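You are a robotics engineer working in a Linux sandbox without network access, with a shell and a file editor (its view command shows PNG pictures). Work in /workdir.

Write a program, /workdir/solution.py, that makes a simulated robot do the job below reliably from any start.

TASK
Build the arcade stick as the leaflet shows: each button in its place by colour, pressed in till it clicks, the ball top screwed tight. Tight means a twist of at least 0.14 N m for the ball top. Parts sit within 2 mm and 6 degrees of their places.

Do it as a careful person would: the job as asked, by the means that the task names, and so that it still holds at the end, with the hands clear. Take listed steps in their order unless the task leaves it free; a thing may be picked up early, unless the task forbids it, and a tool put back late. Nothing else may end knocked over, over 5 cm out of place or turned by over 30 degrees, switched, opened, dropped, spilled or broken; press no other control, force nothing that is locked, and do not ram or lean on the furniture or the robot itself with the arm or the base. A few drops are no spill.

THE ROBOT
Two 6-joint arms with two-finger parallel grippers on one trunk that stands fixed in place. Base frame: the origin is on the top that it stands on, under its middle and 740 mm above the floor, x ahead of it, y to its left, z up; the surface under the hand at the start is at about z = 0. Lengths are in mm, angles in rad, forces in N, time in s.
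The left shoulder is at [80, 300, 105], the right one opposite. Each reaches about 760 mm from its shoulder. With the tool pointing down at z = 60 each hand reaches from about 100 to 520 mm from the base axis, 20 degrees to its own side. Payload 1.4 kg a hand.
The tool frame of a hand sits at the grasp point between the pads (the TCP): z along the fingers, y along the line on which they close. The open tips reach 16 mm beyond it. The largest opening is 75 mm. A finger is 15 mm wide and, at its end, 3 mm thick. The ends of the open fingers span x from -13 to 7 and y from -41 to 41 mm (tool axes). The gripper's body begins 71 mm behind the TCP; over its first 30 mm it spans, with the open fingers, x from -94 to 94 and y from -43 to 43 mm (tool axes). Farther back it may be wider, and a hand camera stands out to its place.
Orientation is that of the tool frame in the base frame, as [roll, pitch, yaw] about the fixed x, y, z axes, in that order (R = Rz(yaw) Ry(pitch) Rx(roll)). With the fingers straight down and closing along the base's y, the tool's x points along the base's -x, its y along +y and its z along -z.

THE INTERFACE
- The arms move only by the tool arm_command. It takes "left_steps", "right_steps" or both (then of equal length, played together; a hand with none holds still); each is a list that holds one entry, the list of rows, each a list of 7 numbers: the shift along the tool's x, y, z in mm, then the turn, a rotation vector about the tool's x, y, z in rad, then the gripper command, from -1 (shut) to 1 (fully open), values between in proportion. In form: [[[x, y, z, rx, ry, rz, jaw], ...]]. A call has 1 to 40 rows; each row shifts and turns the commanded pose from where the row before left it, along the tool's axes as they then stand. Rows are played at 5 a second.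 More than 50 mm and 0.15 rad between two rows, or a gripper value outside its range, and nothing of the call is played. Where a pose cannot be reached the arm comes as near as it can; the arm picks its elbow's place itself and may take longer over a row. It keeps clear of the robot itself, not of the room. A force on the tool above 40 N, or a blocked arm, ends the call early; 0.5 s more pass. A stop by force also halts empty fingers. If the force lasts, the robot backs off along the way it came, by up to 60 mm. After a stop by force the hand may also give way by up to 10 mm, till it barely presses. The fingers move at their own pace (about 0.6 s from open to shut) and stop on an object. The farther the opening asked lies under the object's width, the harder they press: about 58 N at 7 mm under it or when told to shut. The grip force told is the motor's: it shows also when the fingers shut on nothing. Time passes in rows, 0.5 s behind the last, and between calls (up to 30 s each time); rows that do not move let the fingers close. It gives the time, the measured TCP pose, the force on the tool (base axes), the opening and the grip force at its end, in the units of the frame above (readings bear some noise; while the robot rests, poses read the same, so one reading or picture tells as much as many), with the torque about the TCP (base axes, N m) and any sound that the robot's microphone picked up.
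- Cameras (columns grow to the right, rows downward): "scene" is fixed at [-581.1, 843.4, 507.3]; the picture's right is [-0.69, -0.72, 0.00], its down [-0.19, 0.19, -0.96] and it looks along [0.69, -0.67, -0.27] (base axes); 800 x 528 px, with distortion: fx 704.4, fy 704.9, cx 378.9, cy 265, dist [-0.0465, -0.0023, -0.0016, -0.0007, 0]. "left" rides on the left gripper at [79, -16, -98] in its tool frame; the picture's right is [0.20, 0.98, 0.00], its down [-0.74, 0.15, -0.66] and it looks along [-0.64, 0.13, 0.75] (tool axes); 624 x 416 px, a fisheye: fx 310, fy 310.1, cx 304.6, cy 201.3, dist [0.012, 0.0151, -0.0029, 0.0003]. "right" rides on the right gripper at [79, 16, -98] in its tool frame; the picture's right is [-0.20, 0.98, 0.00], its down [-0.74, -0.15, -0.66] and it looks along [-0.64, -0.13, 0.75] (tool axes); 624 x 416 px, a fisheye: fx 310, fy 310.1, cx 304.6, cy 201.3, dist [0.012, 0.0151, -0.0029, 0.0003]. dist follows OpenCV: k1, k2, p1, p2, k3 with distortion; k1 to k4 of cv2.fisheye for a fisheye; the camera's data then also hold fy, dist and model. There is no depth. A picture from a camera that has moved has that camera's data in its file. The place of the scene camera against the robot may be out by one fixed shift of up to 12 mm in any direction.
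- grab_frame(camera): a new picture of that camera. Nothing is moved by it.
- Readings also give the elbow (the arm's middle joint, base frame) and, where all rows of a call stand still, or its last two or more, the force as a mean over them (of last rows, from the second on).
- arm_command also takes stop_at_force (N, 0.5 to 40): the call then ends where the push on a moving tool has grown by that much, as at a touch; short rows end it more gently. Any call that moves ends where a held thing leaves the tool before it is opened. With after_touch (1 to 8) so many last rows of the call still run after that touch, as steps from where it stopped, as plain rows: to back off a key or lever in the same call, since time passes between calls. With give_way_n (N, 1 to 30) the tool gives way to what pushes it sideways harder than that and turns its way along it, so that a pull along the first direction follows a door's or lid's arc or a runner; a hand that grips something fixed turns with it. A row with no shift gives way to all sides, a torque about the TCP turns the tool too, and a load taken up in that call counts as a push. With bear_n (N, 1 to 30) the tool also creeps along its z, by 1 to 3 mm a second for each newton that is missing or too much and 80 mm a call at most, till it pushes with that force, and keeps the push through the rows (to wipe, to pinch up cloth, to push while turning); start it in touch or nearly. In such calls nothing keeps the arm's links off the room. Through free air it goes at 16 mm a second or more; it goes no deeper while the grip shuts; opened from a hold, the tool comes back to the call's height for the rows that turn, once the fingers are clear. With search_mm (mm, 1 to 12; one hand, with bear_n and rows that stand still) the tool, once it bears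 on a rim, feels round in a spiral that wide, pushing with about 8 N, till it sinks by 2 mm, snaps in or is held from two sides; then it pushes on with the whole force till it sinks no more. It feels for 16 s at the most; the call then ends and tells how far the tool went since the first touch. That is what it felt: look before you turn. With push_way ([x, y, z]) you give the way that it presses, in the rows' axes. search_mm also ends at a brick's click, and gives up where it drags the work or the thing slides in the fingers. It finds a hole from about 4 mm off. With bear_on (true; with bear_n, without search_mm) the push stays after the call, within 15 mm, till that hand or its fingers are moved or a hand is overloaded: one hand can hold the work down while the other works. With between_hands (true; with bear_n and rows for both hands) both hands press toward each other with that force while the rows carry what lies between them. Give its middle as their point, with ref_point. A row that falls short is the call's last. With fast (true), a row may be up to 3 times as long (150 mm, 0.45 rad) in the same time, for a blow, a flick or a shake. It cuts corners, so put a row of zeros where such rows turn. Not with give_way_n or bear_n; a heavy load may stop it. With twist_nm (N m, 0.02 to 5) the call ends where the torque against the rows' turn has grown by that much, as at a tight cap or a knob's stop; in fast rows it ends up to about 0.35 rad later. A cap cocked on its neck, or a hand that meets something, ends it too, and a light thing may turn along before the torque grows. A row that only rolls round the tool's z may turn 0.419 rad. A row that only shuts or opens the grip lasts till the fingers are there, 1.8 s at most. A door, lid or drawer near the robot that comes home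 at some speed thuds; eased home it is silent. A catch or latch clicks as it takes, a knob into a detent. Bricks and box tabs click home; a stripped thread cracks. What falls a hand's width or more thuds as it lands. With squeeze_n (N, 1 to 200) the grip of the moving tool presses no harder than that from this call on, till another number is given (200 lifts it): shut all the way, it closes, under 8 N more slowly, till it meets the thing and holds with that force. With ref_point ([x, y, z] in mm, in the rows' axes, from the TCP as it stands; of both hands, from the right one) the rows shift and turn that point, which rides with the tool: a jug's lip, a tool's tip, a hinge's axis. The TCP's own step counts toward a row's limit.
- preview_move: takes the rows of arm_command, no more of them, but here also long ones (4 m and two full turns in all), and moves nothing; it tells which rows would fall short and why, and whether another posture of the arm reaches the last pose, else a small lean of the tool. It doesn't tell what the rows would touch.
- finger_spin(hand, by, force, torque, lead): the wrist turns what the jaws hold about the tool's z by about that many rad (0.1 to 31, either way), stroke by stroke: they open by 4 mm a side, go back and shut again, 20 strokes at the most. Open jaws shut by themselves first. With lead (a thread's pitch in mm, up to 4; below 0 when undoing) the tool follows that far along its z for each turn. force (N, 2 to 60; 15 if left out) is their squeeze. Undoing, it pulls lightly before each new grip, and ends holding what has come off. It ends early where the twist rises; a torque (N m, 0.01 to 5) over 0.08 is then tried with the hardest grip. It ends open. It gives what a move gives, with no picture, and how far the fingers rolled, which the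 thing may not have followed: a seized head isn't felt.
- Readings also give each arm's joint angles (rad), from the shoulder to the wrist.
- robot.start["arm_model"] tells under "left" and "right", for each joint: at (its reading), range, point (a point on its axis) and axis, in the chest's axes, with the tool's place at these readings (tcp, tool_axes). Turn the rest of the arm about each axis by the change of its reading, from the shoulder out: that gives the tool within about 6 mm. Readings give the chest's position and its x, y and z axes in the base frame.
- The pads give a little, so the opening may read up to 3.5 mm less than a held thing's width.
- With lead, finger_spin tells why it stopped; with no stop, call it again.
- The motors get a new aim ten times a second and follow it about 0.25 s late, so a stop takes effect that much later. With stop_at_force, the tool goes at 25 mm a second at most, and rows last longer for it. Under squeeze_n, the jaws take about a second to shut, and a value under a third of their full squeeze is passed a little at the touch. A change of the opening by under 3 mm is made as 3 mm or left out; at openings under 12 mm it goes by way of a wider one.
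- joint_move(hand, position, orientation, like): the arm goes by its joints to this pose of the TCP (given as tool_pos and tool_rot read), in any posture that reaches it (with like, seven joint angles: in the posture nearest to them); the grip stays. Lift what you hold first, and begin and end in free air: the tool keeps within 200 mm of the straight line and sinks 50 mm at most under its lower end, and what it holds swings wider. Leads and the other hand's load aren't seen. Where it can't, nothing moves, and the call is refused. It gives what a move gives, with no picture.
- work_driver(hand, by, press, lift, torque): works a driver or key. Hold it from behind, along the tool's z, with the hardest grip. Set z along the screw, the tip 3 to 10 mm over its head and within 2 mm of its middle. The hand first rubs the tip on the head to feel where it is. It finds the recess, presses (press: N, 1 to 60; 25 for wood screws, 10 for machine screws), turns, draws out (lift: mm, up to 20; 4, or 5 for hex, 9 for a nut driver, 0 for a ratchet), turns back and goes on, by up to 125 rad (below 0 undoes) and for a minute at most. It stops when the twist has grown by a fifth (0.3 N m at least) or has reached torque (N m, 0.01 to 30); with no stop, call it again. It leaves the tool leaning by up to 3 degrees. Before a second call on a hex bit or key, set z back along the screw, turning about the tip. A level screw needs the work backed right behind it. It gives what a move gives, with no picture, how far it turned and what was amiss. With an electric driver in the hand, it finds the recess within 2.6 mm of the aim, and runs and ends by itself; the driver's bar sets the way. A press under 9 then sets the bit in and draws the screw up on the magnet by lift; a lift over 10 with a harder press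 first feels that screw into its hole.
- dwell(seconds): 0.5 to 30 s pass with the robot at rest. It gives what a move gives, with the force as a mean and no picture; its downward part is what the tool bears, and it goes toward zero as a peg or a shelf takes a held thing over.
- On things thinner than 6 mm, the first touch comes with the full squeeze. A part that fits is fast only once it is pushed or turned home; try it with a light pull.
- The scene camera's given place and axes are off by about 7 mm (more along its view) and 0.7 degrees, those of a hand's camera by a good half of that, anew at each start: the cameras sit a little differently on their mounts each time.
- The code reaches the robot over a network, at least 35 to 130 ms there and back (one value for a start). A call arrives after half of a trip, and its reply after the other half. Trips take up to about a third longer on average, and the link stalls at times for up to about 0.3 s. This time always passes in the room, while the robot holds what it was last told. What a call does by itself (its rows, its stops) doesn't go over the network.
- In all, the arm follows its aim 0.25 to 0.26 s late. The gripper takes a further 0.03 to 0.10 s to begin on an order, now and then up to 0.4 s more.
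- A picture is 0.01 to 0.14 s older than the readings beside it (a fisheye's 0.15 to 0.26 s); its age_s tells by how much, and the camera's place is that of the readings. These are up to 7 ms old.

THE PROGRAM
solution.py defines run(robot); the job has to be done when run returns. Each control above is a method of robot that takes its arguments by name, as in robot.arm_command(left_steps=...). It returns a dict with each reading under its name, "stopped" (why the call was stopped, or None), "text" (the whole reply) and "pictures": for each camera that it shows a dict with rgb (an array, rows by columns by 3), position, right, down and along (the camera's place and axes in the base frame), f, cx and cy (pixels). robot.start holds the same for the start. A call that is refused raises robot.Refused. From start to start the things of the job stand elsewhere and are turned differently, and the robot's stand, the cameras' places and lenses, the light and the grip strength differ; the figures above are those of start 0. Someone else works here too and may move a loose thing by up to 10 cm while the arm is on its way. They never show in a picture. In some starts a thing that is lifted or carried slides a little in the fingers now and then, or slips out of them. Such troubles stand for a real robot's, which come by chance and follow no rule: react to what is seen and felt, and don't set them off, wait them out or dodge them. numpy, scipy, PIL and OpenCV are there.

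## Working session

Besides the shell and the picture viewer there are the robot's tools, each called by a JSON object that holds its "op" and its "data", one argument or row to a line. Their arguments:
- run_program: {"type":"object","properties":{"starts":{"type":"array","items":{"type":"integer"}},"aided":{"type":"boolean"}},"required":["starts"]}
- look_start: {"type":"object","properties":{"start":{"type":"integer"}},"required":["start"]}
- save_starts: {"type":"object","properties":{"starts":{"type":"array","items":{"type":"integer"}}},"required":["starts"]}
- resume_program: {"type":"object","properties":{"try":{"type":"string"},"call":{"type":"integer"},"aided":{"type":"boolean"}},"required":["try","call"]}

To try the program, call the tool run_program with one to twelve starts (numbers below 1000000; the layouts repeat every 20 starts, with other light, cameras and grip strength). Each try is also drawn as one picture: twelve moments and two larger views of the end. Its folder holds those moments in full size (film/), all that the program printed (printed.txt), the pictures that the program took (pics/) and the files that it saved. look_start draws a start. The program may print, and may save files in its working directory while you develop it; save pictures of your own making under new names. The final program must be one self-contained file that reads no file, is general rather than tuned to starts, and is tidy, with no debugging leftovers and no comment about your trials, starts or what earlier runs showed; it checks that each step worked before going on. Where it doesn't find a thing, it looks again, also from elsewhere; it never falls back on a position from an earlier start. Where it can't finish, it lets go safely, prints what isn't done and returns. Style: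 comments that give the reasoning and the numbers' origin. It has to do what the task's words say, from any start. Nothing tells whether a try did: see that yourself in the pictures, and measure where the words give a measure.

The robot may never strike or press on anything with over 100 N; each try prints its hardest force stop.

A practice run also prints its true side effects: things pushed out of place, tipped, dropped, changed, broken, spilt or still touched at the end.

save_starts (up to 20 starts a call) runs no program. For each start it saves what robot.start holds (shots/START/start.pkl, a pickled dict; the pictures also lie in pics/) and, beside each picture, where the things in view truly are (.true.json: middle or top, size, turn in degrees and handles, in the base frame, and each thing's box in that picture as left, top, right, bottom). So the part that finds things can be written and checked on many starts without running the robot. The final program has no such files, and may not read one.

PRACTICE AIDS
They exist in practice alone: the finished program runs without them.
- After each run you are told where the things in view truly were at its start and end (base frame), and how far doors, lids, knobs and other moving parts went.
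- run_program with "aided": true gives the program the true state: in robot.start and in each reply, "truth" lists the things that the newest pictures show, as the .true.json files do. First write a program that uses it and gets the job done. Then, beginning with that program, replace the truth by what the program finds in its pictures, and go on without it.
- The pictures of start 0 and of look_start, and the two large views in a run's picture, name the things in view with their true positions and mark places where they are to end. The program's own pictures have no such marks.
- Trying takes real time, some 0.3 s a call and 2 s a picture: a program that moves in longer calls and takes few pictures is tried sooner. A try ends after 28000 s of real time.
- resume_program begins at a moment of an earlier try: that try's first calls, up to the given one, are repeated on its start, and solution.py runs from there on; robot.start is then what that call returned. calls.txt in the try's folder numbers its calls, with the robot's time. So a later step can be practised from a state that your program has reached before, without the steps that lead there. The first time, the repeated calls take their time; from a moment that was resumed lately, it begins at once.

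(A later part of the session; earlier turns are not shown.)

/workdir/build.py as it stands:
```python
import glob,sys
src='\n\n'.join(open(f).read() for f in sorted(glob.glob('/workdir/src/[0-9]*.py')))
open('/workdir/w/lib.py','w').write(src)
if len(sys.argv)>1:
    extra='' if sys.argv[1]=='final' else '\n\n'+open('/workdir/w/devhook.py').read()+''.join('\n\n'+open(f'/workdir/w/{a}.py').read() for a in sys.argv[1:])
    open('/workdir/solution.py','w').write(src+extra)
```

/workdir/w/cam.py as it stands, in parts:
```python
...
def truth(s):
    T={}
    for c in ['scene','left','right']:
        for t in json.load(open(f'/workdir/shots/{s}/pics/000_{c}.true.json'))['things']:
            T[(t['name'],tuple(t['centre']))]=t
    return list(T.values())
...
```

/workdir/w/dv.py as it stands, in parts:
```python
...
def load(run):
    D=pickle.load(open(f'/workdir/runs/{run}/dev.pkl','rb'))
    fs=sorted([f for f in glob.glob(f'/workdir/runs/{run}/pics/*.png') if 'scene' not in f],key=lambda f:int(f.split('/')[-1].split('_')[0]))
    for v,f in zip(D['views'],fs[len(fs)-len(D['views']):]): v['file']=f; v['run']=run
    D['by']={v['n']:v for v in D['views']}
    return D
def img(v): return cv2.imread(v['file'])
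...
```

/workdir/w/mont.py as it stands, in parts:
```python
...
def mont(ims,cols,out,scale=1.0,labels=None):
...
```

```bash
cd /workdir && cat src/50_shapes.py w/devhook.py w/expbase.py w/exph.py
```

```text
# --------------------------------------------------------------------------------------------------
# The parts. All are turned shapes: a pose's z is the part's axis, its origin the part's middle.
# --------------------------------------------------------------------------------------------------
class Shape:
    """A solid turned from a profile of (radius, height) pairs, listed from the foot up.

    Each of `mouths` is the rim of a bore or groove: its radius, its height and the way (1 is up) it faces.
    """

    def __init__(self, profile, mouths=()):
        profile, self.mouths = np.array(profile, float), mouths
        self.height, self.radius = profile[-1, 1], profile[:, 0].max()
        self.radii, self.levels = profile[:, 0], profile[:, 1] - self.height / 2
        slopes = unit(np.diff(profile, axis=0))
        self.normals = np.vstack([[0, -1], slopes[:, ::-1] * [1, -1], [0, 1]])  # of the faces: outward, up

    def holds(self, points, margin=0.0):
        """Which points, in the part's axes, lie inside it (grown by the margin)."""
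        return ((np.abs(points[..., 2]) < self.height / 2 + margin)
                & (norm(points[..., :2], axis=-1) < np.interp(points[..., 2], self.levels, self.radii) + margin))

    def rings(self, count):
        return self.radii[:, None, None] * circle(count) + self.levels[:, None, None] * UP

    def contour(self, eye, outer=False):
        """Points, tangents and outward sides of the edges seen from an eye in the part's axes."""
        out = circle(int(3.5 * self.radius) + 12)
        rings = self.rings(len(out))
        normals = self.normals[:, :1, None] * out + self.normals[:, 1:, None] * UP
        rim = (np.sum(normals[:-1] * (eye - rings), -1) > 0) != (np.sum(normals[1:] * (eye - rings), -1) > 0)
        points, facing = [rings[rim]], [(normals[:-1] + normals[1:])[rim]]
        tangents = [np.broadcast_to(np.cross(UP, out), rings.shape)[rim]]
        for k, (outward, upward) in enumerate(self.normals[1:-1]):  # where the sight grazes a face
            grazing = (self.radii[k] - upward * (eye[2] - self.levels[k]) / max(outward, 1e-6)) / norm(eye[:2])
            for turn in np.arccos(grazing) * np.array([1, -1]) if abs(grazing) < 1 else ():
                side = level(np.arctan2(eye[1], eye[0]) + turn)
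                a, b = self.radii[k:k + 2, None] * side + self.levels[k:k + 2, None] * UP
                line = np.linspace(a, b, 2 * int(norm(b - a) / 1.6 + 0.5) + 1)[1::2]
                points.append(line)
                tangents.append(np.tile(unit(b - a), (len(line), 1)))
                facing.append(np.tile(outward * side + upward * UP, (len(line), 1)))
        for radius, height, way in self.mouths:
            if (eye[2] - height + self.height / 2) * way > 0.15 * norm(eye):
                points.append(radius * out + (height - self.height / 2) * UP)
                tangents.append(np.cross(UP, out))
                facing.append(-out)
        points, tangents, facing = np.vstack(points), np.vstack(tangents), np.vstack(facing)
        sight = points[:, None] + np.arange(-35 if outer else 1, 36, 1.5)[:, None] * unit(eye - points)[:, None]
        seen = ~self.holds(sight, -0.15).any(1)
        return points[seen], tangents[seen], facing[seen]

    def foot_depth(self, axis):
        """How far the lowest point lies below the middle, with the axis pointing this way."""
        return np.max(self.radii * norm(axis[:2]) - self.levels * axis[2])


def button_shape(size):
    """A snap-in button for a hole of this radius: lead-in, body, flange and cap, as seen in close-ups."""
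    return Shape([(size - 2, 0), (size - 0.5, 3.8), (size - 0.5, 24.1), (size + 1.2, 24.11), (size + 1.2, 26.3),
                  (size + 0.1, 27.5), (size - 3.05, 27.51), (size - 3.05, 30), (size - 4.2, 31.2), (3, 32)],
                 [(size - 2.4, 27.55, 1)])


def tube_shape(outer, inner, length):
    return Shape([(outer, 0), (outer, length)], [(inner, length, 1), (inner, 0, -1)])


BIG_BUTTON, SMALL_BUTTON = button_shape(15.0), button_shape(12.0)
SLEEVE, WASHER = tube_shape(6.25, 5.9, 25.0), tube_shape(19.0, 7.0, 1.6)
BALL = Shape([(17.25 * np.sin(a), 17.25 - 17.25 * np.cos(a)) for a in np.linspace(0, np.pi, 19)])


class Kind:
    """A kind of part: its shape and the bounds of its hue (degrees), saturation and brightness."""

    def __init__(self, name, shape, hue=(0, 360), saturation=(0, 1), brightness=(0.3, 9)):
        self.name, self.shape, self.hue, self.saturation, self.brightness = name, shape, hue, saturation, brightness

    def mask(self, view):
        hue, saturation, brightness = view.tones
        return (((hue - self.hue[0]) % 360 <= self.hue[1] - self.hue[0])
                & (self.saturation[0] <= saturation) & (saturation <= self.saturation[1])
                & (self.brightness[0] <= brightness) & (brightness <= self.brightness[1])).astype(np.uint8)


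TEAL = Kind("teal button", BIG_BUTTON, (168, 194), (0.45, 1))
YELLOW = Kind("yellow button", BIG_BUTTON, (38, 68), (0.45, 1))
RED = Kind("red button", BIG_BUTTON, (-20, 12), (0.45, 1))
PURPLE = Kind("purple button", BIG_BUTTON, (246, 300), (0.3, 1))
WHITE = Kind("white button", SMALL_BUTTON, saturation=(0, 0.22), brightness=(0.8, 9))
SHAFT_SLEEVE = Kind("shaft sleeve", SLEEVE, saturation=(0, 0.3), brightness=(0, 0.7))
DUST_WASHER = Kind("dust washer", WASHER, saturation=(0, 0.3), brightness=(0, 0.9))
BALL_TOP = Kind("ball top", BALL, (13, 37), (0.5, 1))
KINDS = [TEAL, YELLOW, RED, PURPLE, WHITE, SHAFT_SLEEVE, DUST_WASHER, BALL_TOP]

# Directions about 12 degrees apart all over the sphere (a Fibonacci spiral), straight up first.
RISES = np.linspace(1, -1, 300)
DIRECTIONS = level(2.39996 * np.arange(300)) * np.sqrt(1 - RISES ** 2)[:, None] + RISES[:, None] * UP


def differing(before, after):
    return norm(after - before, axis=-1)


class Sighting:
    """The pose of a part that best explains the edges round a rough place in one picture.

    Each of `axes` is tried at every shift up to `play` mm across the view, and the best few are refined.
    With `floor` the part rests at that height; else it lies as far from the camera as `place`.
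    """

    def __init__(self, view, kind, place, axes, play, floor=None, hidden=None):
        self.view, self.kind, self.shape = view, kind, kind.shape
        self.hidden = finger_mask(view) if hidden is None else hidden
        eye = view.pose[:3, 3]
        poses = []
        for axis in axes:
            height = place[2] if floor is None else floor + self.shape.foot_depth(axis)
            poses.append(inv(view.pose) @ frame(tilt_to(axis), eye + (place - eye) * (height - eye[2]) / (place[2] - eye[2])))
        self.scale = view.focal[0] / norm(place - eye)  # px a mm
        fits = [self.refine(pose) for pose in self.search(poses, view.project(place), play)]
        best = max(fits, key=lambda fit: fit.score)
        self.pose, self.score, self.share = view.pose @ best.pose, best.score, best.share
        self.fits = fits

    def edges(self, pose):
        points, tangents, facing = self.shape.contour(inv(pose)[:3, 3])
        pixels = self.view.lens(apply(pose, points))
        use = self.view.inside(pixels) & ~covered(self.hidden, pixels)
        return points[use], tangents[use], facing[use], differing

    def search(self, poses, middle, play):
        """The best few of the poses, each shifted to where its outline lies on the most edges."""
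        view, half = self.view, play + 32
        cell = max(self.scale * self.shape.radius / 16, 1.0)
        span = np.arange(-half, half + 1) * cell
        grid = middle + np.stack(np.meshgrid(span, span), -1)
        patch = sample(cv2.GaussianBlur(view.rgb, (0, 0), 0.4 * cell), grid)
        coloured = cv2.erode(sample(self.kind.mask(view), grid), np.ones((3, 3)))
        down, right = np.gradient(patch, axis=(0, 1))
        slopes = np.array([norm(right * c + down * s, axis=-1) for c, s, _ in circle(24)[:12]])
        slopes = np.maximum(slopes - np.roll(slopes, 6, 0), 0)
        gain = slopes / (slopes + 8) - 0.3
        windows = np.lib.stride_tricks.sliding_window_view(gain, (2 * play + 1,) * 2, (1, 2))
        ranked = []
        for pose in poses:
            points, tangents, _, _ = self.edges(pose)
            pixels = view.lens(apply(pose, points))
            along = view.lens(apply(pose, points + 0.1 * tangents)) - pixels
            bins = np.round(np.arctan2(along[:, 1], along[:, 0]) * 12 / np.pi + 6).astype(int) % 12
            columns, rows = np.clip(np.round((pixels - middle) / cell).astype(int) + 32, 0, 64).T
            scores = windows[bins, rows, columns].sum(0)
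            shift = (np.array(cv2.minMaxLoc(scores)[3]) - play) * cell
            ray = view.rays(middle + shift) @ view.pose[:3, :3]
            ranked.append((scores.max(), frame(rot(np.cross(unit(pose[:3, 3]), ray))) @ pose))
        best = []
        for _, pose in sorted(ranked, key=lambda entry: -entry[0]):
            if len(best) < 4 and all(angle_between(pose[:3, 2], other[:3, 2]) > 0.3 for other in best):
                best.append(pose)
        return best

    def refine(self, pose):
        fit = Fit(self.view, self.edges, pose, [4, 4, 4, 0.15, 0.15, 0.01], (5, 4, 3, 2, 2, 2))
        fit.score = fit.found * (1 - 0.4 / max(fit.share, 0.01))
        return fit
# ---- development only
import pickle as _pk, time as _tm, builtins as _bi, traceback as _tb
np.set_printoptions(precision=2,suppress=True,linewidth=200)
_LOGF=open('dev.txt','w'); _T0=_tm.time(); _N=[0]; _VIEWS=[]
def log(*a):
    _bi.print(f'[{_N[0]} {_tm.time()-_T0:.0f}s]',*a,file=_LOGF,flush=True)
class Spy:
    def __init__(s,r): s.r=r; s.start=r.start; s.Refused=r.Refused; s.truth=r.start.get('truth'); s.pic=None; s.calls=[]; s.loud=False
    def __getattr__(s,n):
        def f(**k):
            r=getattr(s.r,n)(**k); _N[0]+=1
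            if r.get('truth'): s.truth=r['truth']
            if n=='grab_frame': s.pic=r['pictures'][k['camera']]
            else:
                s.calls.append((_N[0],n,k,{a:b for a,b in r.items() if a not in('pictures','truth')}))
                extra=[l for l in r['text'].split('\n') if not l.startswith(('left_','right_','time','chest','head','left joints','right joints'))]
                h='left' if 'left_steps' in k or k.get('hand')=='left' else 'right'
                if extra or r.get('stopped') or s.loud: log('   >',n,{a:b for a,b in k.items() if 'steps' not in a},r.get(h+'_tool_pos'),'F',r.get(h+'_wrist_force'),'M',r.get(h+'_moment'),'w',r.get(h+'_gripper_width'),r.get(h+'_grasp_force'),extra,r.get('stopped') or '')
            return r
        return f
_look=Arm.look
def _look2(self,*a,**k):
    v=_look(self,*a,**k); v.n=_N[0]
    _VIEWS.append(dict(n=_N[0],h=self.name,pic={a:b for a,b in self.robot.pic.items() if a!='rgb'},tool=v.tool,mount=self.mount,opening=v.opening,truth=self.robot.truth,motors=self.aim.copy(),errors=self.errors.copy(),where=[f.name for f in _tb.extract_stack()[-5:-1]],tag=getattr(self.robot,'tag',None)))
    return v
Arm.look=_look2
def dev_save(robot,**k): _pk.dump(dict(views=_VIEWS,calls=robot.calls,start={a:b for a,b in robot.start.items() if a!='pictures'},**k),open('dev.pkl','wb'))
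def hand_pose(p,heading,pitch): return frame(rot(heading*UP)@rot(-pitch*Y)@DOWNWARD,p)
def bearing(arm,p): return np.arctan2(p[1]-arm.base[1],p[0]-arm.base[0])
def raised(arm,T,z):
    out=level(bearing(arm,T[:3,3])+np.pi/2)
    for lean in np.arange(0,0.9,0.05):
        U=frame(rot(-lean*out)@T[:3,:3],[T[0,3],T[1,3],max(z,T[2,3])])
        if arm.reaches(U,0.03): return U
def travel(arm,T,z=150):
    a=raised(arm,arm.tool,z); b=raised(arm,T,z)
    arm.play(arm.spaced([arm.motors_for(a),arm.motors_for(b)],40)); arm.settle(T)
def setup(robot,sweep=True):
    arms=[Arm(robot,h) for h in ('left','right')]; case=Case(); S=[]
    def sight(a):
        v=a.look(); f=None
        if sum(x[0] is a for x in S)>0:
            f=case.fit(v,case.pose,[6]*3+[0.03]*3,(10,8,6,4,3,2,2))
            if f.found<150 or f.share<0.7: f=None
        if f is None and sum(x[0] is a for x in S)<3: f=case.search(v)
        log('sight',a.name,f and (f.found,f.share))
        if f:
            if case.pose is None: case.pose=f.case
            seen=inv(f.case)@v.tool; B=np.kron(np.eye(2),seen[:3,:3])
            S.append((a,a.aim,seen,B.T@inv(f.knowledge+np.eye(6)*1e-4)@B)); e=step_between(case.pose@seen,v.tool); calibrate(arms,case,S); log(e[:3],np.degrees(e[3:]),case.pose[:3,3])
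    for a in arms: log(a.find_mount(robot.start['pictures'][a.name]))
    for a in arms: a.play(a.spaced([np.array([a.side*0.5,0.0,1.3,1.45,0,0])],40))
    for a in arms:
        robot.tag='survey'
        for t in (0.5,0.15,-0.2,-0.55,-0.9,-1.25):
            if not sweep and t>-0.5: continue
            q=np.array([a.side*t,0.08,1.35,1.48,a.side*0.35,-a.side*1.4])
            a.play(a.spaced([q,q,q],40)); a.aim=a.read(); log((a.tool@a.mount)[:3,2:].T); sight(a)
        robot.tag='calib'
        for dx,dy,z,dh,pitch in ((-60,0,140,0,0.3),(-20,-60,125,0.6,0.45),(-20,40,135,-0.6,0.2),(-80,20,140,0.3,0.1)):
            p=apply(case.pose,[dx,dy*a.side-30+20*a.side,z-56]); T=raised(a,hand_pose(p,bearing(a,p)+dh*a.side,pitch),z+12)
            T=shifted(T,-12*UP); a.settle(T); sight(a)
        a.play(a.spaced([np.array([a.side*0.5,0.0,1.3,1.45,0,0])],40))
    return arms,case,sight
def tr(robot,name,p):
    L=[t for t in robot.truth if name in t['name']]
    return L and min(L,key=lambda t:norm(np.array(t['centre'])-p))
def near(axis,ang): return DIRECTIONS[DIRECTIONS[:,2]>np.cos(ang)]@tilt_to(axis).T
def st(a): return f"{a.true_tool(a.read())[:3,3]} cmd {a.tool[:3,3]} F {a.reading('wrist_force')} M {a.reading('moment')} dq {(a.aim+a.lead-a.read())*1000}"
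def pick(robot,a,K,p,grip,pitch=0.3,dh=0,squeeze=30,depth=7):
    U=hand_pose(p+grip*UP,bearing(a,p)+dh,pitch)@frame(place=[2.5,0,-depth])
    a.jaw=2*K.shape.radius+20
    travel(a,shifted(U,32*UP),135)
    for i in range(3):
        v=a.look(); s=Sighting(v,K,p,near(UP,0.5) if K is not BALL_TOP else [UP],30,floor=5 if K is not DUST_WASHER else 11); p=s.pose[:3,3]
        if K is BALL_TOP or s.pose[2,2]>0.995: s.pose[:3,:3]=np.eye(3)
        U=hand_pose(apply(s.pose,grip*UP),bearing(a,p)+dh,pitch)@frame(place=[2.5,0,-depth])
        e=shifted(U,32*UP)[:3,3]-v.tool[:3,3]; log('see',K.name,s.score,s.share,p,s.pose[:3,2],'err',e,a.lead*1000)
        if norm(e[:2])<1: break
        a.settle(shifted(U,32*UP))
    a.slide(U,8); log('down',st(a)); a.look(); log(tr(robot,K.name,p))
    a.set_jaw(0,squeeze); log('shut',a.opening,a.reading('grasp_force'),st(a)); a.look(); log(tr(robot,K.name,p))
    held=inv(U)@s.pose
    a.slide(shifted(U,50*UP),15)
    return held
def in_hand(v,K,held):
    S=K.shape; m=finger_mask(v,2)
    def edges(P):
        p,t,f=S.contour(inv(P)[:3,3],True); px=v.lens(apply(P,p)); u=~covered(m,px)
        return p[u],t[u],f[u],differing
    z=held[:3,2]; x=unit(np.cross(Y,z)); G=frame(np.c_[x,np.cross(z,x),z],held[:3,3]*[1,0,1])
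    f=Fit(v,edges,inv(v.pose)@v.tool@G,[3.0,1,3,.01,.01,.01],(8,6,5,4,3,2,2,2)); h=inv(v.tool)@v.pose@f.pose
    log('held',f.found,round(f.share,2),held[:3,3],h[:3,3],held[:3,2],h[:3,2]); return h
def aim_at(robot,a,case,K,held,spot,z,dh=0):
    held0=held
    def wanted(T,C):
        P=T@held; R=tilt_to(C[:3,2])@tilt_to(P[:3,2]).T@T[:3,:3]
        return frame(R,apply(C,spot+z*UP)-R@held[:3,3])
    p=apply(case.pose,spot); T0=a.tool
    T=frame(rot((bearing(a,p)+dh-np.arctan2(-T0[1,0],-T0[0,0]))*UP))@T0
    travel(a,shifted(wanted(T,case.pose),4*UP),150)
    for i in range(5):
        v=a.look(); held=in_hand(v,K,held0); f=case.fit(v,case.pose,[6]*3+[0.03]*3,(10,8,6,4,3,2,2))
        W=wanted(v.tool,f.case); e=step_between(v.tool,W); B=inv(f.case)@v.tool@held
        log('aim',f.found,f.share,e[:3],np.degrees(e[3:]),'part',B[:3,3]-spot,B[:3,2],tr(robot,K.name,p))
        if norm((apply(B,[0,0,-K.shape.height/2])-spot)[:2])<0.6 and i>0: break
        a.settle(W)
    return held,B
```

```bash
cd /workdir && cat w/exp3.py w/exp4.py w/exp5.py w/dv.py w/cam.py w/show.sh w/c4.py w/mont.py
```

```text
def tr(robot,name,p):
    L=[t for t in robot.truth if name in t['name']]
    return L and min(L,key=lambda t:norm(np.array(t['centre'])-p))
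def near(axis,ang): return DIRECTIONS[DIRECTIONS[:,2]>np.cos(ang)]@tilt_to(axis).T
def st(a): return f"{a.true_tool(a.read())[:3,3]} cmd {a.tool[:3,3]} F {a.reading('wrist_force')} M {a.reading('moment')} dq {(a.aim+a.lead-a.read())*1000}"
def pick(robot,a,K,p,grip,pitch=0.3,dh=0,squeeze=30,depth=7):
    U=hand_pose(p+grip*UP,bearing(a,p)+dh,pitch)@frame(place=[2.5,0,-depth])
    a.jaw=2*K.shape.radius+20
    travel(a,shifted(U,32*UP),135)
    for i in range(3):
        v=a.look(); s=Sighting(v,K,p,near(UP,0.5) if K is not BALL_TOP else [UP],22,floor=5); p=s.pose[:3,3]
        U=hand_pose(apply(s.pose,grip*UP),bearing(a,p)+dh,pitch)@frame(place=[2.5,0,-depth])
        e=shifted(U,32*UP)[:3,3]-v.tool[:3,3]; log('see',K.name,s.score,s.share,p,s.pose[:3,2],'err',e,a.lead*1000)
        if norm(e[:2])<1: break
        a.settle(shifted(U,32*UP))
    a.slide(U,8); log('down',st(a)); a.look(); log(tr(robot,K.name,p))
    a.set_jaw(0,squeeze); log('shut',a.opening,a.reading('grasp_force'),st(a)); a.look(); log(tr(robot,K.name,p))
    held=inv(U)@s.pose
    a.slide(shifted(U,50*UP),15)
    return held
def in_hand(v,K,held):
    P=v.tool@held
    s=Sighting(v,K,P[:3,3],near(P[:3,2],0.4),8); h=inv(v.tool)@s.pose
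    log('held',s.score,s.share,h[:3,3],h[:3,2]); return h
def aim_at(robot,a,case,K,held,spot,z):
    def wanted(T,C):
        P=T@held; R=tilt_to(C[:3,2])@tilt_to(P[:3,2]).T@T[:3,:3]
        return frame(R,apply(C,spot+z*UP)-R@held[:3,3])
    p=apply(case.pose,spot); T0=a.tool
    T=frame(rot((bearing(a,p)-np.arctan2(-T0[1,0],-T0[0,0]))*UP))@T0
    travel(a,shifted(wanted(T,case.pose),4*UP),145)
    for i in range(5):
        v=a.look(); held=in_hand(v,K,held); f=case.fit(v,case.pose,[6]*3+[0.03]*3,(10,8,6,4,3,2,2))
        W=wanted(v.tool,f.case); e=step_between(v.tool,W); B=inv(f.case)@v.tool@held
        log('aim',f.found,f.share,e[:3],np.degrees(e[3:]),'part',B[:3,3]-spot,B[:3,2],tr(robot,K.name,p))
        if norm((apply(B,[0,0,-K.shape.height/2])-spot)[:2])<0.6 and i>0: break
        a.settle(W)
    return held,B
def run(robot):
    robot=Spy(robot)
    try:
        arms,case,sight=setup(robot,False)
        T={}
        for v in _VIEWS:
            for t in v['truth']: T[t['name'],tuple(t['centre'])]=t
        for t in robot.start['truth']: T[t['name'],tuple(t['centre'])]=t
        c=np.array([k[1] for k in T if 'case' in k[0]][0]); off=(case.pose[:3,3]-c)*[1,1,0]
        for a,K,hole,mode in ((arms[0],WHITE,0,0),(arms[0],RED,6,1),(arms[1],YELLOW,8,0),(arms[1],PURPLE,5,1)):
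            robot.tag=K.name
            p=np.array([k[1] for k in T if K.name in k[0] and (k[1][1]-c[1])*a.side>0][0])+off
            held=pick(robot,a,K,p,10.3,dh=-0.9*a.side*0 if K is not PURPLE else -0.37)
            held,B=aim_at(robot,a,case,K,held,HOLES[hole],16+4)
            T0=a.tool; z0=B[2,3]-16
            for d in (-1,2,5,8,11):
                a.slide(shifted(T0,-(z0+d)*UP),3); log('in',d,st(a))
            v=a.look(); in_hand(v,K,held); log(tr(robot,K.name,T0[:3,3]))
            a.set_jaw(2*K.shape.radius+6); a.look(); log(tr(robot,K.name,T0[:3,3]))
            a.slide(shifted(T0,5*UP)); a.set_jaw(0)
            P=hand_pose(apply(case.pose,HOLES[hole]+22*UP),bearing(a,T0[:3,3]),0.0)@frame(place=[0,0,-15.5])
            a.settle(P); a.look()
            if mode==0:
                for d in range(3,40,3):
                    ok=a.slide(shifted(P,-d*UP),3); log('press',22-d,st(a))
                    if not ok or abs(a.reading('wrist_force')[2])>32: break
            else:
                robot.loud=True
                a.play([a.aim]*10,bear_n=15); log(st(a)); a.look(); log(tr(robot,K.name,T0[:3,3]))
                a.play([a.aim]*10,bear_n=28); log(st(a))
                a.play([a.aim]*3); log(st(a))
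                robot.loud=False
                a.aim=a.read(); a.lead*=0
            a.look(); log(tr(robot,K.name,T0[:3,3]))
            a.slide(shifted(P,10*UP)); log(st(a)); a.set_jaw(60); a.look(); log(tr(robot,K.name,T0[:3,3]))
            if mode: a.play(a.spaced([a.motors_for(raised(a,a.tool,150)),np.array([a.side*0.5,0.0,1.3,1.45,0,0])],40))
    except Exception: log(_tb.format_exc()); print(_tb.format_exc())
    dev_save(robot,case=case.pose)
def watch(a,case):
    s=apply(case.pose,SHAFT); b=bearing(a,s); p=s-level(b)*150; p[2]=135
    a.jaw=75; travel(a,hand_pose(p,b,0.5),150)
def park(a): a.play(a.spaced([a.motors_for(raised(a,a.tool,150)),np.array([a.side*0.5,0.0,1.3,1.45,0,0])],40))
def run(robot):
    robot=Spy(robot)
    try:
        arms,case,sight=setup(robot,False); L,R=arms
        T={}
        for v in _VIEWS:
            for t in v['truth']: T[t['name'],tuple(t['centre'])]=t
        for t in robot.start['truth']: T[t['name'],tuple(t['centre'])]=t
        c=np.array([k[1] for k in T if 'case' in k[0]][0]); off=(case.pose[:3,3]-c)*[1,1,0]
        def where(K,a): return np.array([k[1] for k in T if K.name in k[0] and (k[1][1]-c[1])*a.side>0][0])+off
        if c[1]>0:
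          for a,K,hole in ((R,YELLOW,8),(R,WHITE,1)):
            robot.tag=K.name
            held=pick(robot,a,K,where(K,a),10.3)
            held,B=aim_at(robot,a,case,K,held,HOLES[hole],16+4)
            T0=a.tool; z0=B[2,3]-16; b=bearing(a,T0[:3,3])
            for o in ((2,0),(-2,0),(0,2),(0,-2),(3.5,0),(-3.5,0),(0,3.5),(0,-5),(0,0)):
                T1=shifted(T0,o[0]*level(b)+o[1]*level(b+np.pi/2)); a.settle(T1); in_hand(a.look(),K,held); log('OFFSET',o,tr(robot,K.name,T0[:3,3]))
                T2=shifted(T1,-(z0+7)*UP); a.slide(T2,2); log('in',st(a)); a.look(); t=tr(robot,K.name,T0[:3,3]); log(t)
                if t['centre'][2]>69:
                    a.play([a.motors_for(shifted(T2,min(k,17-k,5)*level(k*np.pi/4))) for k in range(1,18)]); log('wiggled',st(a)); a.look(); log(tr(robot,K.name,T0[:3,3]))
                if o!=(0,0): a.slide(shifted(T1,4*UP))
            a.set_jaw(2*K.shape.radius+6); a.look(); log(tr(robot,K.name,T0[:3,3])); a.slide(shifted(T0,5*UP))
        else:
          watch(R,case); robot.tag='shaft'; R.look(); a=L
          for K,grip,dep in ((SHAFT_SLEEVE,6,(-1,3,7,11,15,19,23,28)),(DUST_WASHER,0,(-1,3,7,11,15,19,23))):
            robot.tag=K.name
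            held=pick(robot,a,K,where(K,a),grip,pitch=0.3 if grip else 0.2,dh=0 if grip else 0.5,depth=7 if grip else 11,squeeze=20)
            held,B=aim_at(robot,a,case,K,held,SHAFT+35*UP,K.shape.height/2+4); R.look()
            T0=a.tool; z0=B[2,3]-35-K.shape.height/2
            for d in dep:
                T2=shifted(T0,-(z0+d)*UP); a.slide(T2,2); log('in',d,st(a)); R.look(); log(tr(robot,K.name,T0[:3,3]))
                if d==15: a.play([a.motors_for(shifted(T2,min(k,17-k,3)*level(k*np.pi/4))) for k in range(1,18)]); log('wiggled',st(a)); a.look(); R.look(); log(tr(robot,K.name,T0[:3,3]))
            a.look(); a.set_jaw(2*K.shape.radius+10); a.slide(shifted(T0,15*UP)); a.look(); R.look(); log(tr(robot,K.name,T0[:3,3]))
          watch(L,case); a=R; K=BALL_TOP; robot.tag=K.name
          held=pick(robot,a,K,where(K,a),0,pitch=0.5,dh=0.6,depth=5)
          held,B=aim_at(robot,a,case,K,held,SHAFT+35*UP,17+4); L.look()
          T0=a.tool; z0=B[2,3]-35-17
          for d in (0,3,6,9):
                T2=shifted(T0,-(z0+d)*UP); a.slide(T2,2); log('in',d,st(a)); L.look(); log(tr(robot,K.name,T0[:3,3]))
          piv=frame(place=(T2@held)[:3,3])
          def at(t,dz=0): return a.motors_for(shifted(piv@frame(rot(t*UP))@inv(piv)@T2,dz*UP))
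          a.play([at(t) for t in np.linspace(0,-0.7,7)]); log('turn',st(a)); L.look(); log(tr(robot,K.name,T0[:3,3]))
          for k in range(30):
              a.set_jaw(46); a.play([at(t,5-0.1*k) for t in np.linspace(-0.7,0.7,12)]); a.set_jaw(0,12)
              a.play([at(t,-0.1*k) for t in np.linspace(0.7,-0.7,12)]); log('turn',k,st(a),a.opening); L.look(); log(tr(robot,K.name,T0[:3,3]))
              if a.opening<20 or abs(a.reading('moment')[2])>0.25: break
          a.set_jaw(46); a.slide(shifted(a.tool,30*UP)); a.look(); L.look()
    except Exception: log(_tb.format_exc()); print(_tb.format_exc())
    dev_save(robot,case=case.pose)
def watch(a,case):
    s=apply(case.pose,SHAFT); b=bearing(a,s); p=s-level(b)*150; p[2]=135
    a.jaw=75; travel(a,hand_pose(p,b,0.5),150)
def run(robot):
    robot=Spy(robot)
    try:
        arms,case,sight=setup(robot,False); L,R=arms
        T={}
        for v in _VIEWS:
            for t in v['truth']: T[t['name'],tuple(t['centre'])]=t
        for t in robot.start['truth']: T[t['name'],tuple(t['centre'])]=t
        c=np.array([k[1] for k in T if 'case' in k[0]][0]); off=(case.pose[:3,3]-c)*[1,1,0]
        def where(K,a): return np.array([k[1] for k in T if K.name in k[0] and (k[1][1]-c[1])*a.side>0][0])+off
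        watch(L,case); a=R; K=BALL_TOP; robot.tag=K.name
        held=pick(robot,a,K,where(K,a),0,pitch=0.5,dh=-0.2,depth=1,squeeze=200); in_hand(a.look(),K,held)
        s=apply(case.pose,SHAFT); travel(a,hand_pose(s*[1,1,0]+[-30,0,250],bearing(a,s),0.7),150); L.settle(hand_pose(L.tool[:3,3],bearing(L,s),1.1)); L.look(); watch(L,case)
        travel(a,hand_pose(s*[1,1,0]+[0,0,150],bearing(a,s),0.5),150)
        held,B=aim_at(robot,a,case,K,held,SHAFT+35*UP,17+4); L.look()
        T0=a.tool; z0=B[2,3]-35-17; b=bearing(a,s)
        for o in ((0,0),(1,0),(-1,0),(2,0),(-2,0),(0,1.5),(0,-1.5),(0,0),(1,0),(-1,0),(2,0),(-2,0)):
            T1=shifted(T0,o[0]*level(b)+o[1]*level(b+np.pi/2)); a.settle(T1); a.look(); log('OFFSET',o,tr(robot,K.name,s))
            T2=shifted(T1,-(z0+6)*UP); a.slide(T2,2); log('in',st(a)); a.look(); t=tr(robot,K.name,s); log(t)
            robot.k=getattr(robot,'kk',0) if False else 0
            _N.append(0)
            if len(_N)>8 and t['centre'][2]<107: break
            a.slide(shifted(T1,2*UP))
        L.look()
        T2=shifted(a.true_tool(a.read()),-3*UP)
        piv=frame(place=(T2@held)[:3,3])
        def at(t,dz=0): return a.motors_for(shifted(piv@frame(rot(t*UP))@inv(piv)@T2,dz*UP))
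        for t0,t1 in ((0,0.35),(0.35,0.7),(0.7,0),(0,-0.7)):
            a.play([at(t) for t in np.linspace(t0,t1,7)]); log('turn',st(a)); L.look(); log(tr(robot,K.name,s))
        for k in range(40):
              a.set_jaw(46); a.play([at(t,3-0.15*k) for t in np.linspace(-0.7,0.7,12)]); a.set_jaw(0,12)
              a.play([at(t,-0.15*k) for t in np.linspace(0.7,-0.7,12)]); log('turn',k,st(a),a.opening); L.look(); log(tr(robot,K.name,s))
              if a.opening<20 or abs(a.reading('moment')[2])>0.25: break
        a.set_jaw(46); a.slide(shifted(a.tool,30*UP)); a.look(); L.look()
    except Exception: log(_tb.format_exc()); print(_tb.format_exc())
    dev_save(robot,case=case.pose)
import pickle,cv2,numpy as np,glob
from mont import mont
import lib
np.set_printoptions(precision=2,suppress=True,linewidth=200)
def load(run):
    D=pickle.load(open(f'/workdir/runs/{run}/dev.pkl','rb'))
    fs=sorted([f for f in glob.glob(f'/workdir/runs/{run}/pics/*.png') if 'scene' not in f],key=lambda f:int(f.split('/')[-1].split('_')[0]))
    for v,f in zip(D['views'],fs[len(fs)-len(D['views']):]): v['file']=f; v['run']=run
    D['by']={v['n']:v for v in D['views']}
    return D
def img(v): return cv2.imread(v['file'])
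def view(v): return lib.View(dict(v['pic'],rgb=img(v)[:,:,::-1]),v['opening']).place(v['tool'],v['mount'])
def crop(im,uv,r,s):
    c=cv2.getRectSubPix(im,(2*r,2*r),(float(round(uv[0]))-.5,float(round(uv[1]))-.5)); return cv2.resize(c,None,fx=s,fy=s,interpolation=cv2.INTER_CUBIC)
def draw(im,V,shape,pose,c0,r,s,col=(0,255,0)):
    pts=shape.contour(lib.inv(pose)[:3,3])[0]; uv=V.lens(lib.apply(pose,pts))
    for q in (uv-np.round(c0)+r+.5)*s-.5: cv2.circle(im,(int(round(q[0])),int(round(q[1]))),1 if s>2 else 0,col,-1)
import numpy as np, cv2, pickle, json
def camR(p): return np.array([p['right'],p['down'],p['along']],float)
def proj(p,X):
    X=np.asarray(X,float); c=(X-np.array(p['position']))@camR(p).T
    return projc(p,c)
def projc(p,c):
    d=np.array(p['dist'])
    if p['model']=='fisheye':
        r=np.hypot(c[...,0],c[...,1]); th=np.arctan2(r,c[...,2]); t2=th*th
        td=th*(1+t2*(d[0]+t2*(d[1]+t2*(d[2]+t2*d[3]))))
        s=td/np.maximum(r,1e-9); x=c[...,0]*s; y=c[...,1]*s
    else:
        a=c[...,0]/c[...,2]; b=c[...,1]/c[...,2]; r2=a*a+b*b
        k=1+r2*(d[0]+r2*(d[1]+r2*d[4]))
        x=a*k+2*d[2]*a*b+d[3]*(r2+2*a*a); y=b*k+d[2]*(r2+2*b*b)+2*d[3]*a*b
    return np.stack([p['f']*x+p['cx'],p['fy']*y+p['cy']],-1)
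def start(s): return pickle.load(open(f'/workdir/shots/{s}/start.pkl','rb'))
def truth(s):
    T={}
    for c in ['scene','left','right']:
        for t in json.load(open(f'/workdir/shots/{s}/pics/000_{c}.true.json'))['things']:
            T[(t['name'],tuple(t['centre']))]=t
    return list(T.values())
def warp(p,O,U,V,w,h):
    u,v=np.meshgrid(np.arange(w),np.arange(h))
    X=np.array(O,float)+u[...,None]*np.array(U,float)+v[...,None]*np.array(V,float)
    m=proj(p,X).astype(np.float32)
    return cv2.remap(np.ascontiguousarray(p['rgb']),m[...,0],m[...,1],cv2.INTER_CUBIC)
sed -n "/${2:-see}/,\$p" /workdir/runs/$1/dev.txt | sed "s/'name': //; s/'size': [^]]*\], //; s/, 'foot.*//; s/ dq .*//; s/^\[\([0-9]*\) [0-9]*s\]/\1/; s/  */ /g; s/\.0\([],]\)/\1/g" | cut -c1-200
from dv import *
from lib import *
import types,os
from scipy.optimize import least_squares
def data(run):
    fn=f'c4_{run}.pkl'; D=load(run)
    if os.path.exists(fn): return D,pickle.load(open(fn,'rb'))
    c=np.array([t['centre'] for v in D['views'] for t in v['truth'] if 'case' in t['name']][0]); c[2]=56
    off=(D['case'][:3,3]-c); out=[]
    for v in D['views']:
        V=view(v)
        if isinstance(v['tag'],str):
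            f=Case().search(V) if v['tag']=='survey' else Case().fit(V,D['case'],[10]*3+[.05]*3,(12,10,8,6,4,3,2,2))
            if not f or f.share<.7: continue
            f=Case().fit(V,f.case,[10]*3+[.05]*3,(2,2))
            seen=inv(f.case)@V.tool; B=np.kron(np.eye(2),seen[:3,:3]); C=B.T@inv(f.knowledge)@B+np.diag(np.r_[[.7]*3,[.0026]*3]**2)
            out.append((v['h'],v['motors'],frame(place=c)@seen,np.linalg.cholesky(inv(C)).T,v['tag']))
        else:
            K=[k for k in KINDS if k.name in v['tag'][0]][0]; p=np.array(v['tag'][1]['centre'])
            s=Sighting(V,K,p+off,DIRECTIONS[:1] if K is BALL_TOP else DIRECTIONS[:20] if 'button' in K.name else DIRECTIONS[:160],26,floor=5)
            if s.share>.6: out.append((v['h'],v['motors'],apply(inv(V.tool),s.pose[:3,3]),p,'part'))
    pickle.dump(out,open(fn,'wb')); return D,out
import lib
sp=np.r_[0.03,0.03,0.03,0.05,0.05,0.05,1e-6,0.003,0.004,0.015,0.015,0.005,[1.5]*3,[0.006]*3]
for run in ('006_start0','006_start13','006_start10'):
    D,O=data(run)
    for h in('left','right'):
        a=Arm(types.SimpleNamespace(start=D['start']),h); L=[o for o in O if o[0]==h]
        print(run,h,a.base,len(L))
        for name,ex in (('plain',[1e-6]*9),('base',[10,10,5,.01,.01,1e-6]+[1e-6]*3),('links',[1e-6]*6+[5]*3)):
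            s=np.r_[sp,ex]
            def res(x):
                v=x*s; r=[x]; lib.UPPER_ARM,lib.FOREARM,lib.WRIST_DROP=264+v[24],252.2+v[25],74+v[26]
                G=frame(place=a.base)@twist(v[18:24])@frame(place=-a.base)
                for _,q,A,B,t in L:
                    T=G@a.true_tool(q,v[:18])
                    r.append((apply(T,A)-B)/1.3 if t=='part' else B@step_between(A,T))
                return np.concatenate(r)
            r=least_squares(res,np.zeros(27)); v=r.x*s
            print('  ',name,round(2*r.cost),len(r.fun)-27,'off',(v[:6]*1000).round(),'sag',(v[7:12]*1000).round(1),'tool',v[12:15].round(1),(v[15:18]*1000).round(),np.r_[v[18:21],v[21:23]*1000].round(1) if name=='base' else v[24:].round(1) if name=='links' else '')
import sys, cv2, numpy as np
def mont(ims,cols,out,scale=1.0,labels=None):
    L=[]
    h=max(i.shape[0] for i in ims); w=max(i.shape[1] for i in ims)
    for k,i in enumerate(ims):
        if i.ndim==2: i=cv2.cvtColor(i,cv2.COLOR_GRAY2BGR)
        c=np.zeros((h,w,3),np.uint8); c[:i.shape[0],:i.shape[1]]=i
        if scale!=1: c=cv2.resize(c,None,fx=scale,fy=scale,interpolation=cv2.INTER_CUBIC if scale>1 else cv2.INTER_AREA)
        if labels: cv2.putText(c,str(labels[k]),(3,14),0,0.5,(255,0,255),1)
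        L.append(c)
    while len(L)%cols: L.append(L[0]*0)
    cv2.imwrite(out,np.vstack([np.hstack(L[i:i+cols]) for i in range(0,len(L),cols)]))
if __name__=='__main__':
    cols=int(sys.argv[1]); sc=float(sys.argv[2]); fs=sys.argv[3:]
    mont([cv2.imread(f) for f in fs],cols,'/workdir/w/a.png',sc,[f.split('/')[-1] for f in fs])
```

View /workdir/start0/pics/000_scene.png

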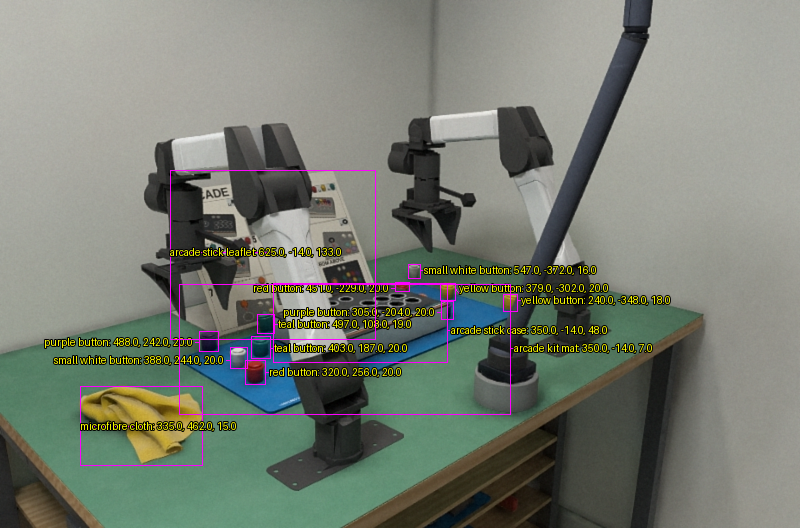

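```bash
cd /workdir/w && python3 ../build.py && cat > d1.py <<'E'
from dv import *
D=load('006_start0')
V=[v for v in D['views'] if v['tag'] in('survey',)]
print([(v['n'],v['h'],v['tag'] if isinstance(v['tag'],str) else v['tag'][0]) for v in D['views']])
mont([img(v) for v in V],3,'a.png',0.8,[f"{v['n']}{v['h']}" for v in V])
E
python3 d1.py; python3 - <<'E'
import sys; sys.path.insert(0,'/workdir/w')
from cam import *
for t in truth(0): print(t)
E
```

```text
[(4, 'left', 'survey'), (6, 'left', 'survey'), (8, 'left', 'survey'), (10, 'left', 'survey'), (12, 'left', 'survey'), (14, 'left', 'survey'), (16, 'left', 'calib'), (18, 'left', 'calib'), (20, 'left', 'calib'), (22, 'left', 'calib'), (25, 'right', 'survey'), (27, 'right', 'survey'), (29, 'right', 'survey'), (31, 'right', 'survey'), (33, 'right', 'survey'), (35, 'right', 'survey'), (37, 'right', 'calib'), (39, 'right', 'calib'), (41, 'right', 'calib'), (43, 'right', 'calib'), (47, 'left', 'shaft sleeve'), (50, 'left', 'shaft sleeve'), (53, 'left', 'dust washer'), (56, 'left', 'dust washer'), (59, 'left', 'teal button'), (62, 'left', 'red button'), (65, 'left', 'red button'), (68, 'left', 'purple button'), (71, 'left', 'teal button'), (74, 'left', 'teal button'), (77, 'left', 'small white button'), (80, 'left', 'small white button'), (83, 'left', 'shaft'), (86, 'left', 'shaft'), (89, 'left', 'shaft'), (93, 'right', 'yellow button'), (96, 'right', 'yellow button'), (99, 'right', 'purple button'), (102, 'right', 'purple button'), (105, 'right', 'red button'), (108, 'right', 'red button'), (111, 'right', 'yellow button'), (114, 'right', 'yellow button'), (117, 'right', 'small white button'), (120, 'right', 'ball top'), (123, 'right', 'ball top')]
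{'name': 'dust washer', 'centre': [245.0, 206.0, 12.0], 'size': [38.0, 38.0, 2.0], 'yaw': -90.0, 'tilt': 0, 'foot_top_z': [11.0, 13.0]}
{'name': 'teal button', 'centre': [497.0, 108.0, 19.0], 'size': [32.0, 32.0, 32.0], 'yaw': -38.0, 'tilt': 14, 'foot_top_z': [-2.0, 40.0], 'box': [640, 138, 668, 176]}
{'name': 'yellow button', 'centre': [379.0, -302.0, 20.0], 'size': [32.0, 32.0, 32.0], 'yaw': 8.0, 'tilt': 0, 'foot_top_z': [4.0, 36.0], 'box': [269, 41, 322, 95]}
{'name': 'red button', 'centre': [320.0, 256.0, 20.0], 'size': [32.0, 32.0, 32.0], 'yaw': 73.0, 'tilt': 0, 'foot_top_z': [4.0, 36.0]}
{'name': 'purple button', 'centre': [305.0, -204.0, 20.0], 'size': [32.0, 32.0, 32.0], 'yaw': -90.0, 'tilt': 0, 'foot_top_z': [4.0, 36.0], 'box': [395, -97, 479, -26]}
{'name': 'red button', 'centre': [451.0, -229.0, 20.0], 'size': [32.0, 32.0, 32.0], 'yaw': -147.0, 'tilt': 0, 'foot_top_z': [4.0, 36.0], 'box': [384, 118, 431, 169]}
{'name': 'purple button', 'centre': [488.0, 242.0, 20.0], 'size': [32.0, 32.0, 32.0], 'yaw': 60.0, 'tilt': 0, 'foot_top_z': [4.0, 36.0]}
{'name': 'yellow button', 'centre': [240.0, -348.0, 18.0], 'size': [32.0, 32.0, 32.0], 'yaw': -6.0, 'tilt': 9, 'foot_top_z': [-1.0, 37.0], 'box': [124, -154, 222, -77]}
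{'name': 'teal button', 'centre': [403.0, 187.0, 20.0], 'size': [32.0, 32.0, 32.0], 'yaw': 64.0, 'tilt': 0, 'foot_top_z': [4.0, 36.0]}
{'name': 'small white button', 'centre': [388.0, 244.0, 20.0], 'size': [26.0, 26.0, 32.0], 'yaw': -18.0, 'tilt': 0, 'foot_top_z': [4.0, 36.0]}
{'name': 'small white button', 'centre': [547.0, -372.0, 16.0], 'size': [26.0, 26.0, 32.0], 'yaw': -42.0, 'tilt': 0, 'foot_top_z': [0.0, 32.0], 'box': [247, 222, 275, 256]}
{'name': 'ball top', 'centre': [370.0, -204.0, 21.0], 'size': [34.0, 34.0, 34.0], 'yaw': -90.0, 'tilt': 0, 'foot_top_z': [4.0, 38.0], 'box': [410, 8, 471, 68]}
{'name': 'microfibre cloth', 'centre': [335.0, 462.0, 15.0], 'corners': [[209.0, 452.0, 1.0], [357.0, 359.0, 1.0], [425.0, 506.0, 7.0], [215.0, 510.0, 1.0]], 'top_z': 50.0, 'own_corners': [[419.0, 430.0, 9.0], [357.0, 485.0, 1.0], [215.0, 510.0, 1.0], [357.0, 359.0, 1.0]], 'lies_open': 0.26}
{'name': 'arcade stick case', 'centre': [350.0, -14.0, 48.0], 'size': [290.0, 190.0, 87.0], 'yaw': -90.0, 'tilt': 0, 'foot_top_z': [4.0, 91.0], 'box': [414, -152, 668, 170]}
{'name': 'arcade kit mat', 'centre': [350.0, -14.0, 7.0], 'size': [640.0, 280.0, 13.0], 'yaw': -90.0, 'tilt': 0, 'foot_top_z': [0.0, 13.0], 'box': [128, -153, 669, 191]}
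{'name': 'arcade stick leaflet', 'centre': [625.0, -14.0, 133.0], 'size': [420.0, 193.0, 265.0], 'yaw': -90.0, 'tilt': 0, 'foot_top_z': [0.0, 265.0], 'box': [368, 142, 668, 521]}
```

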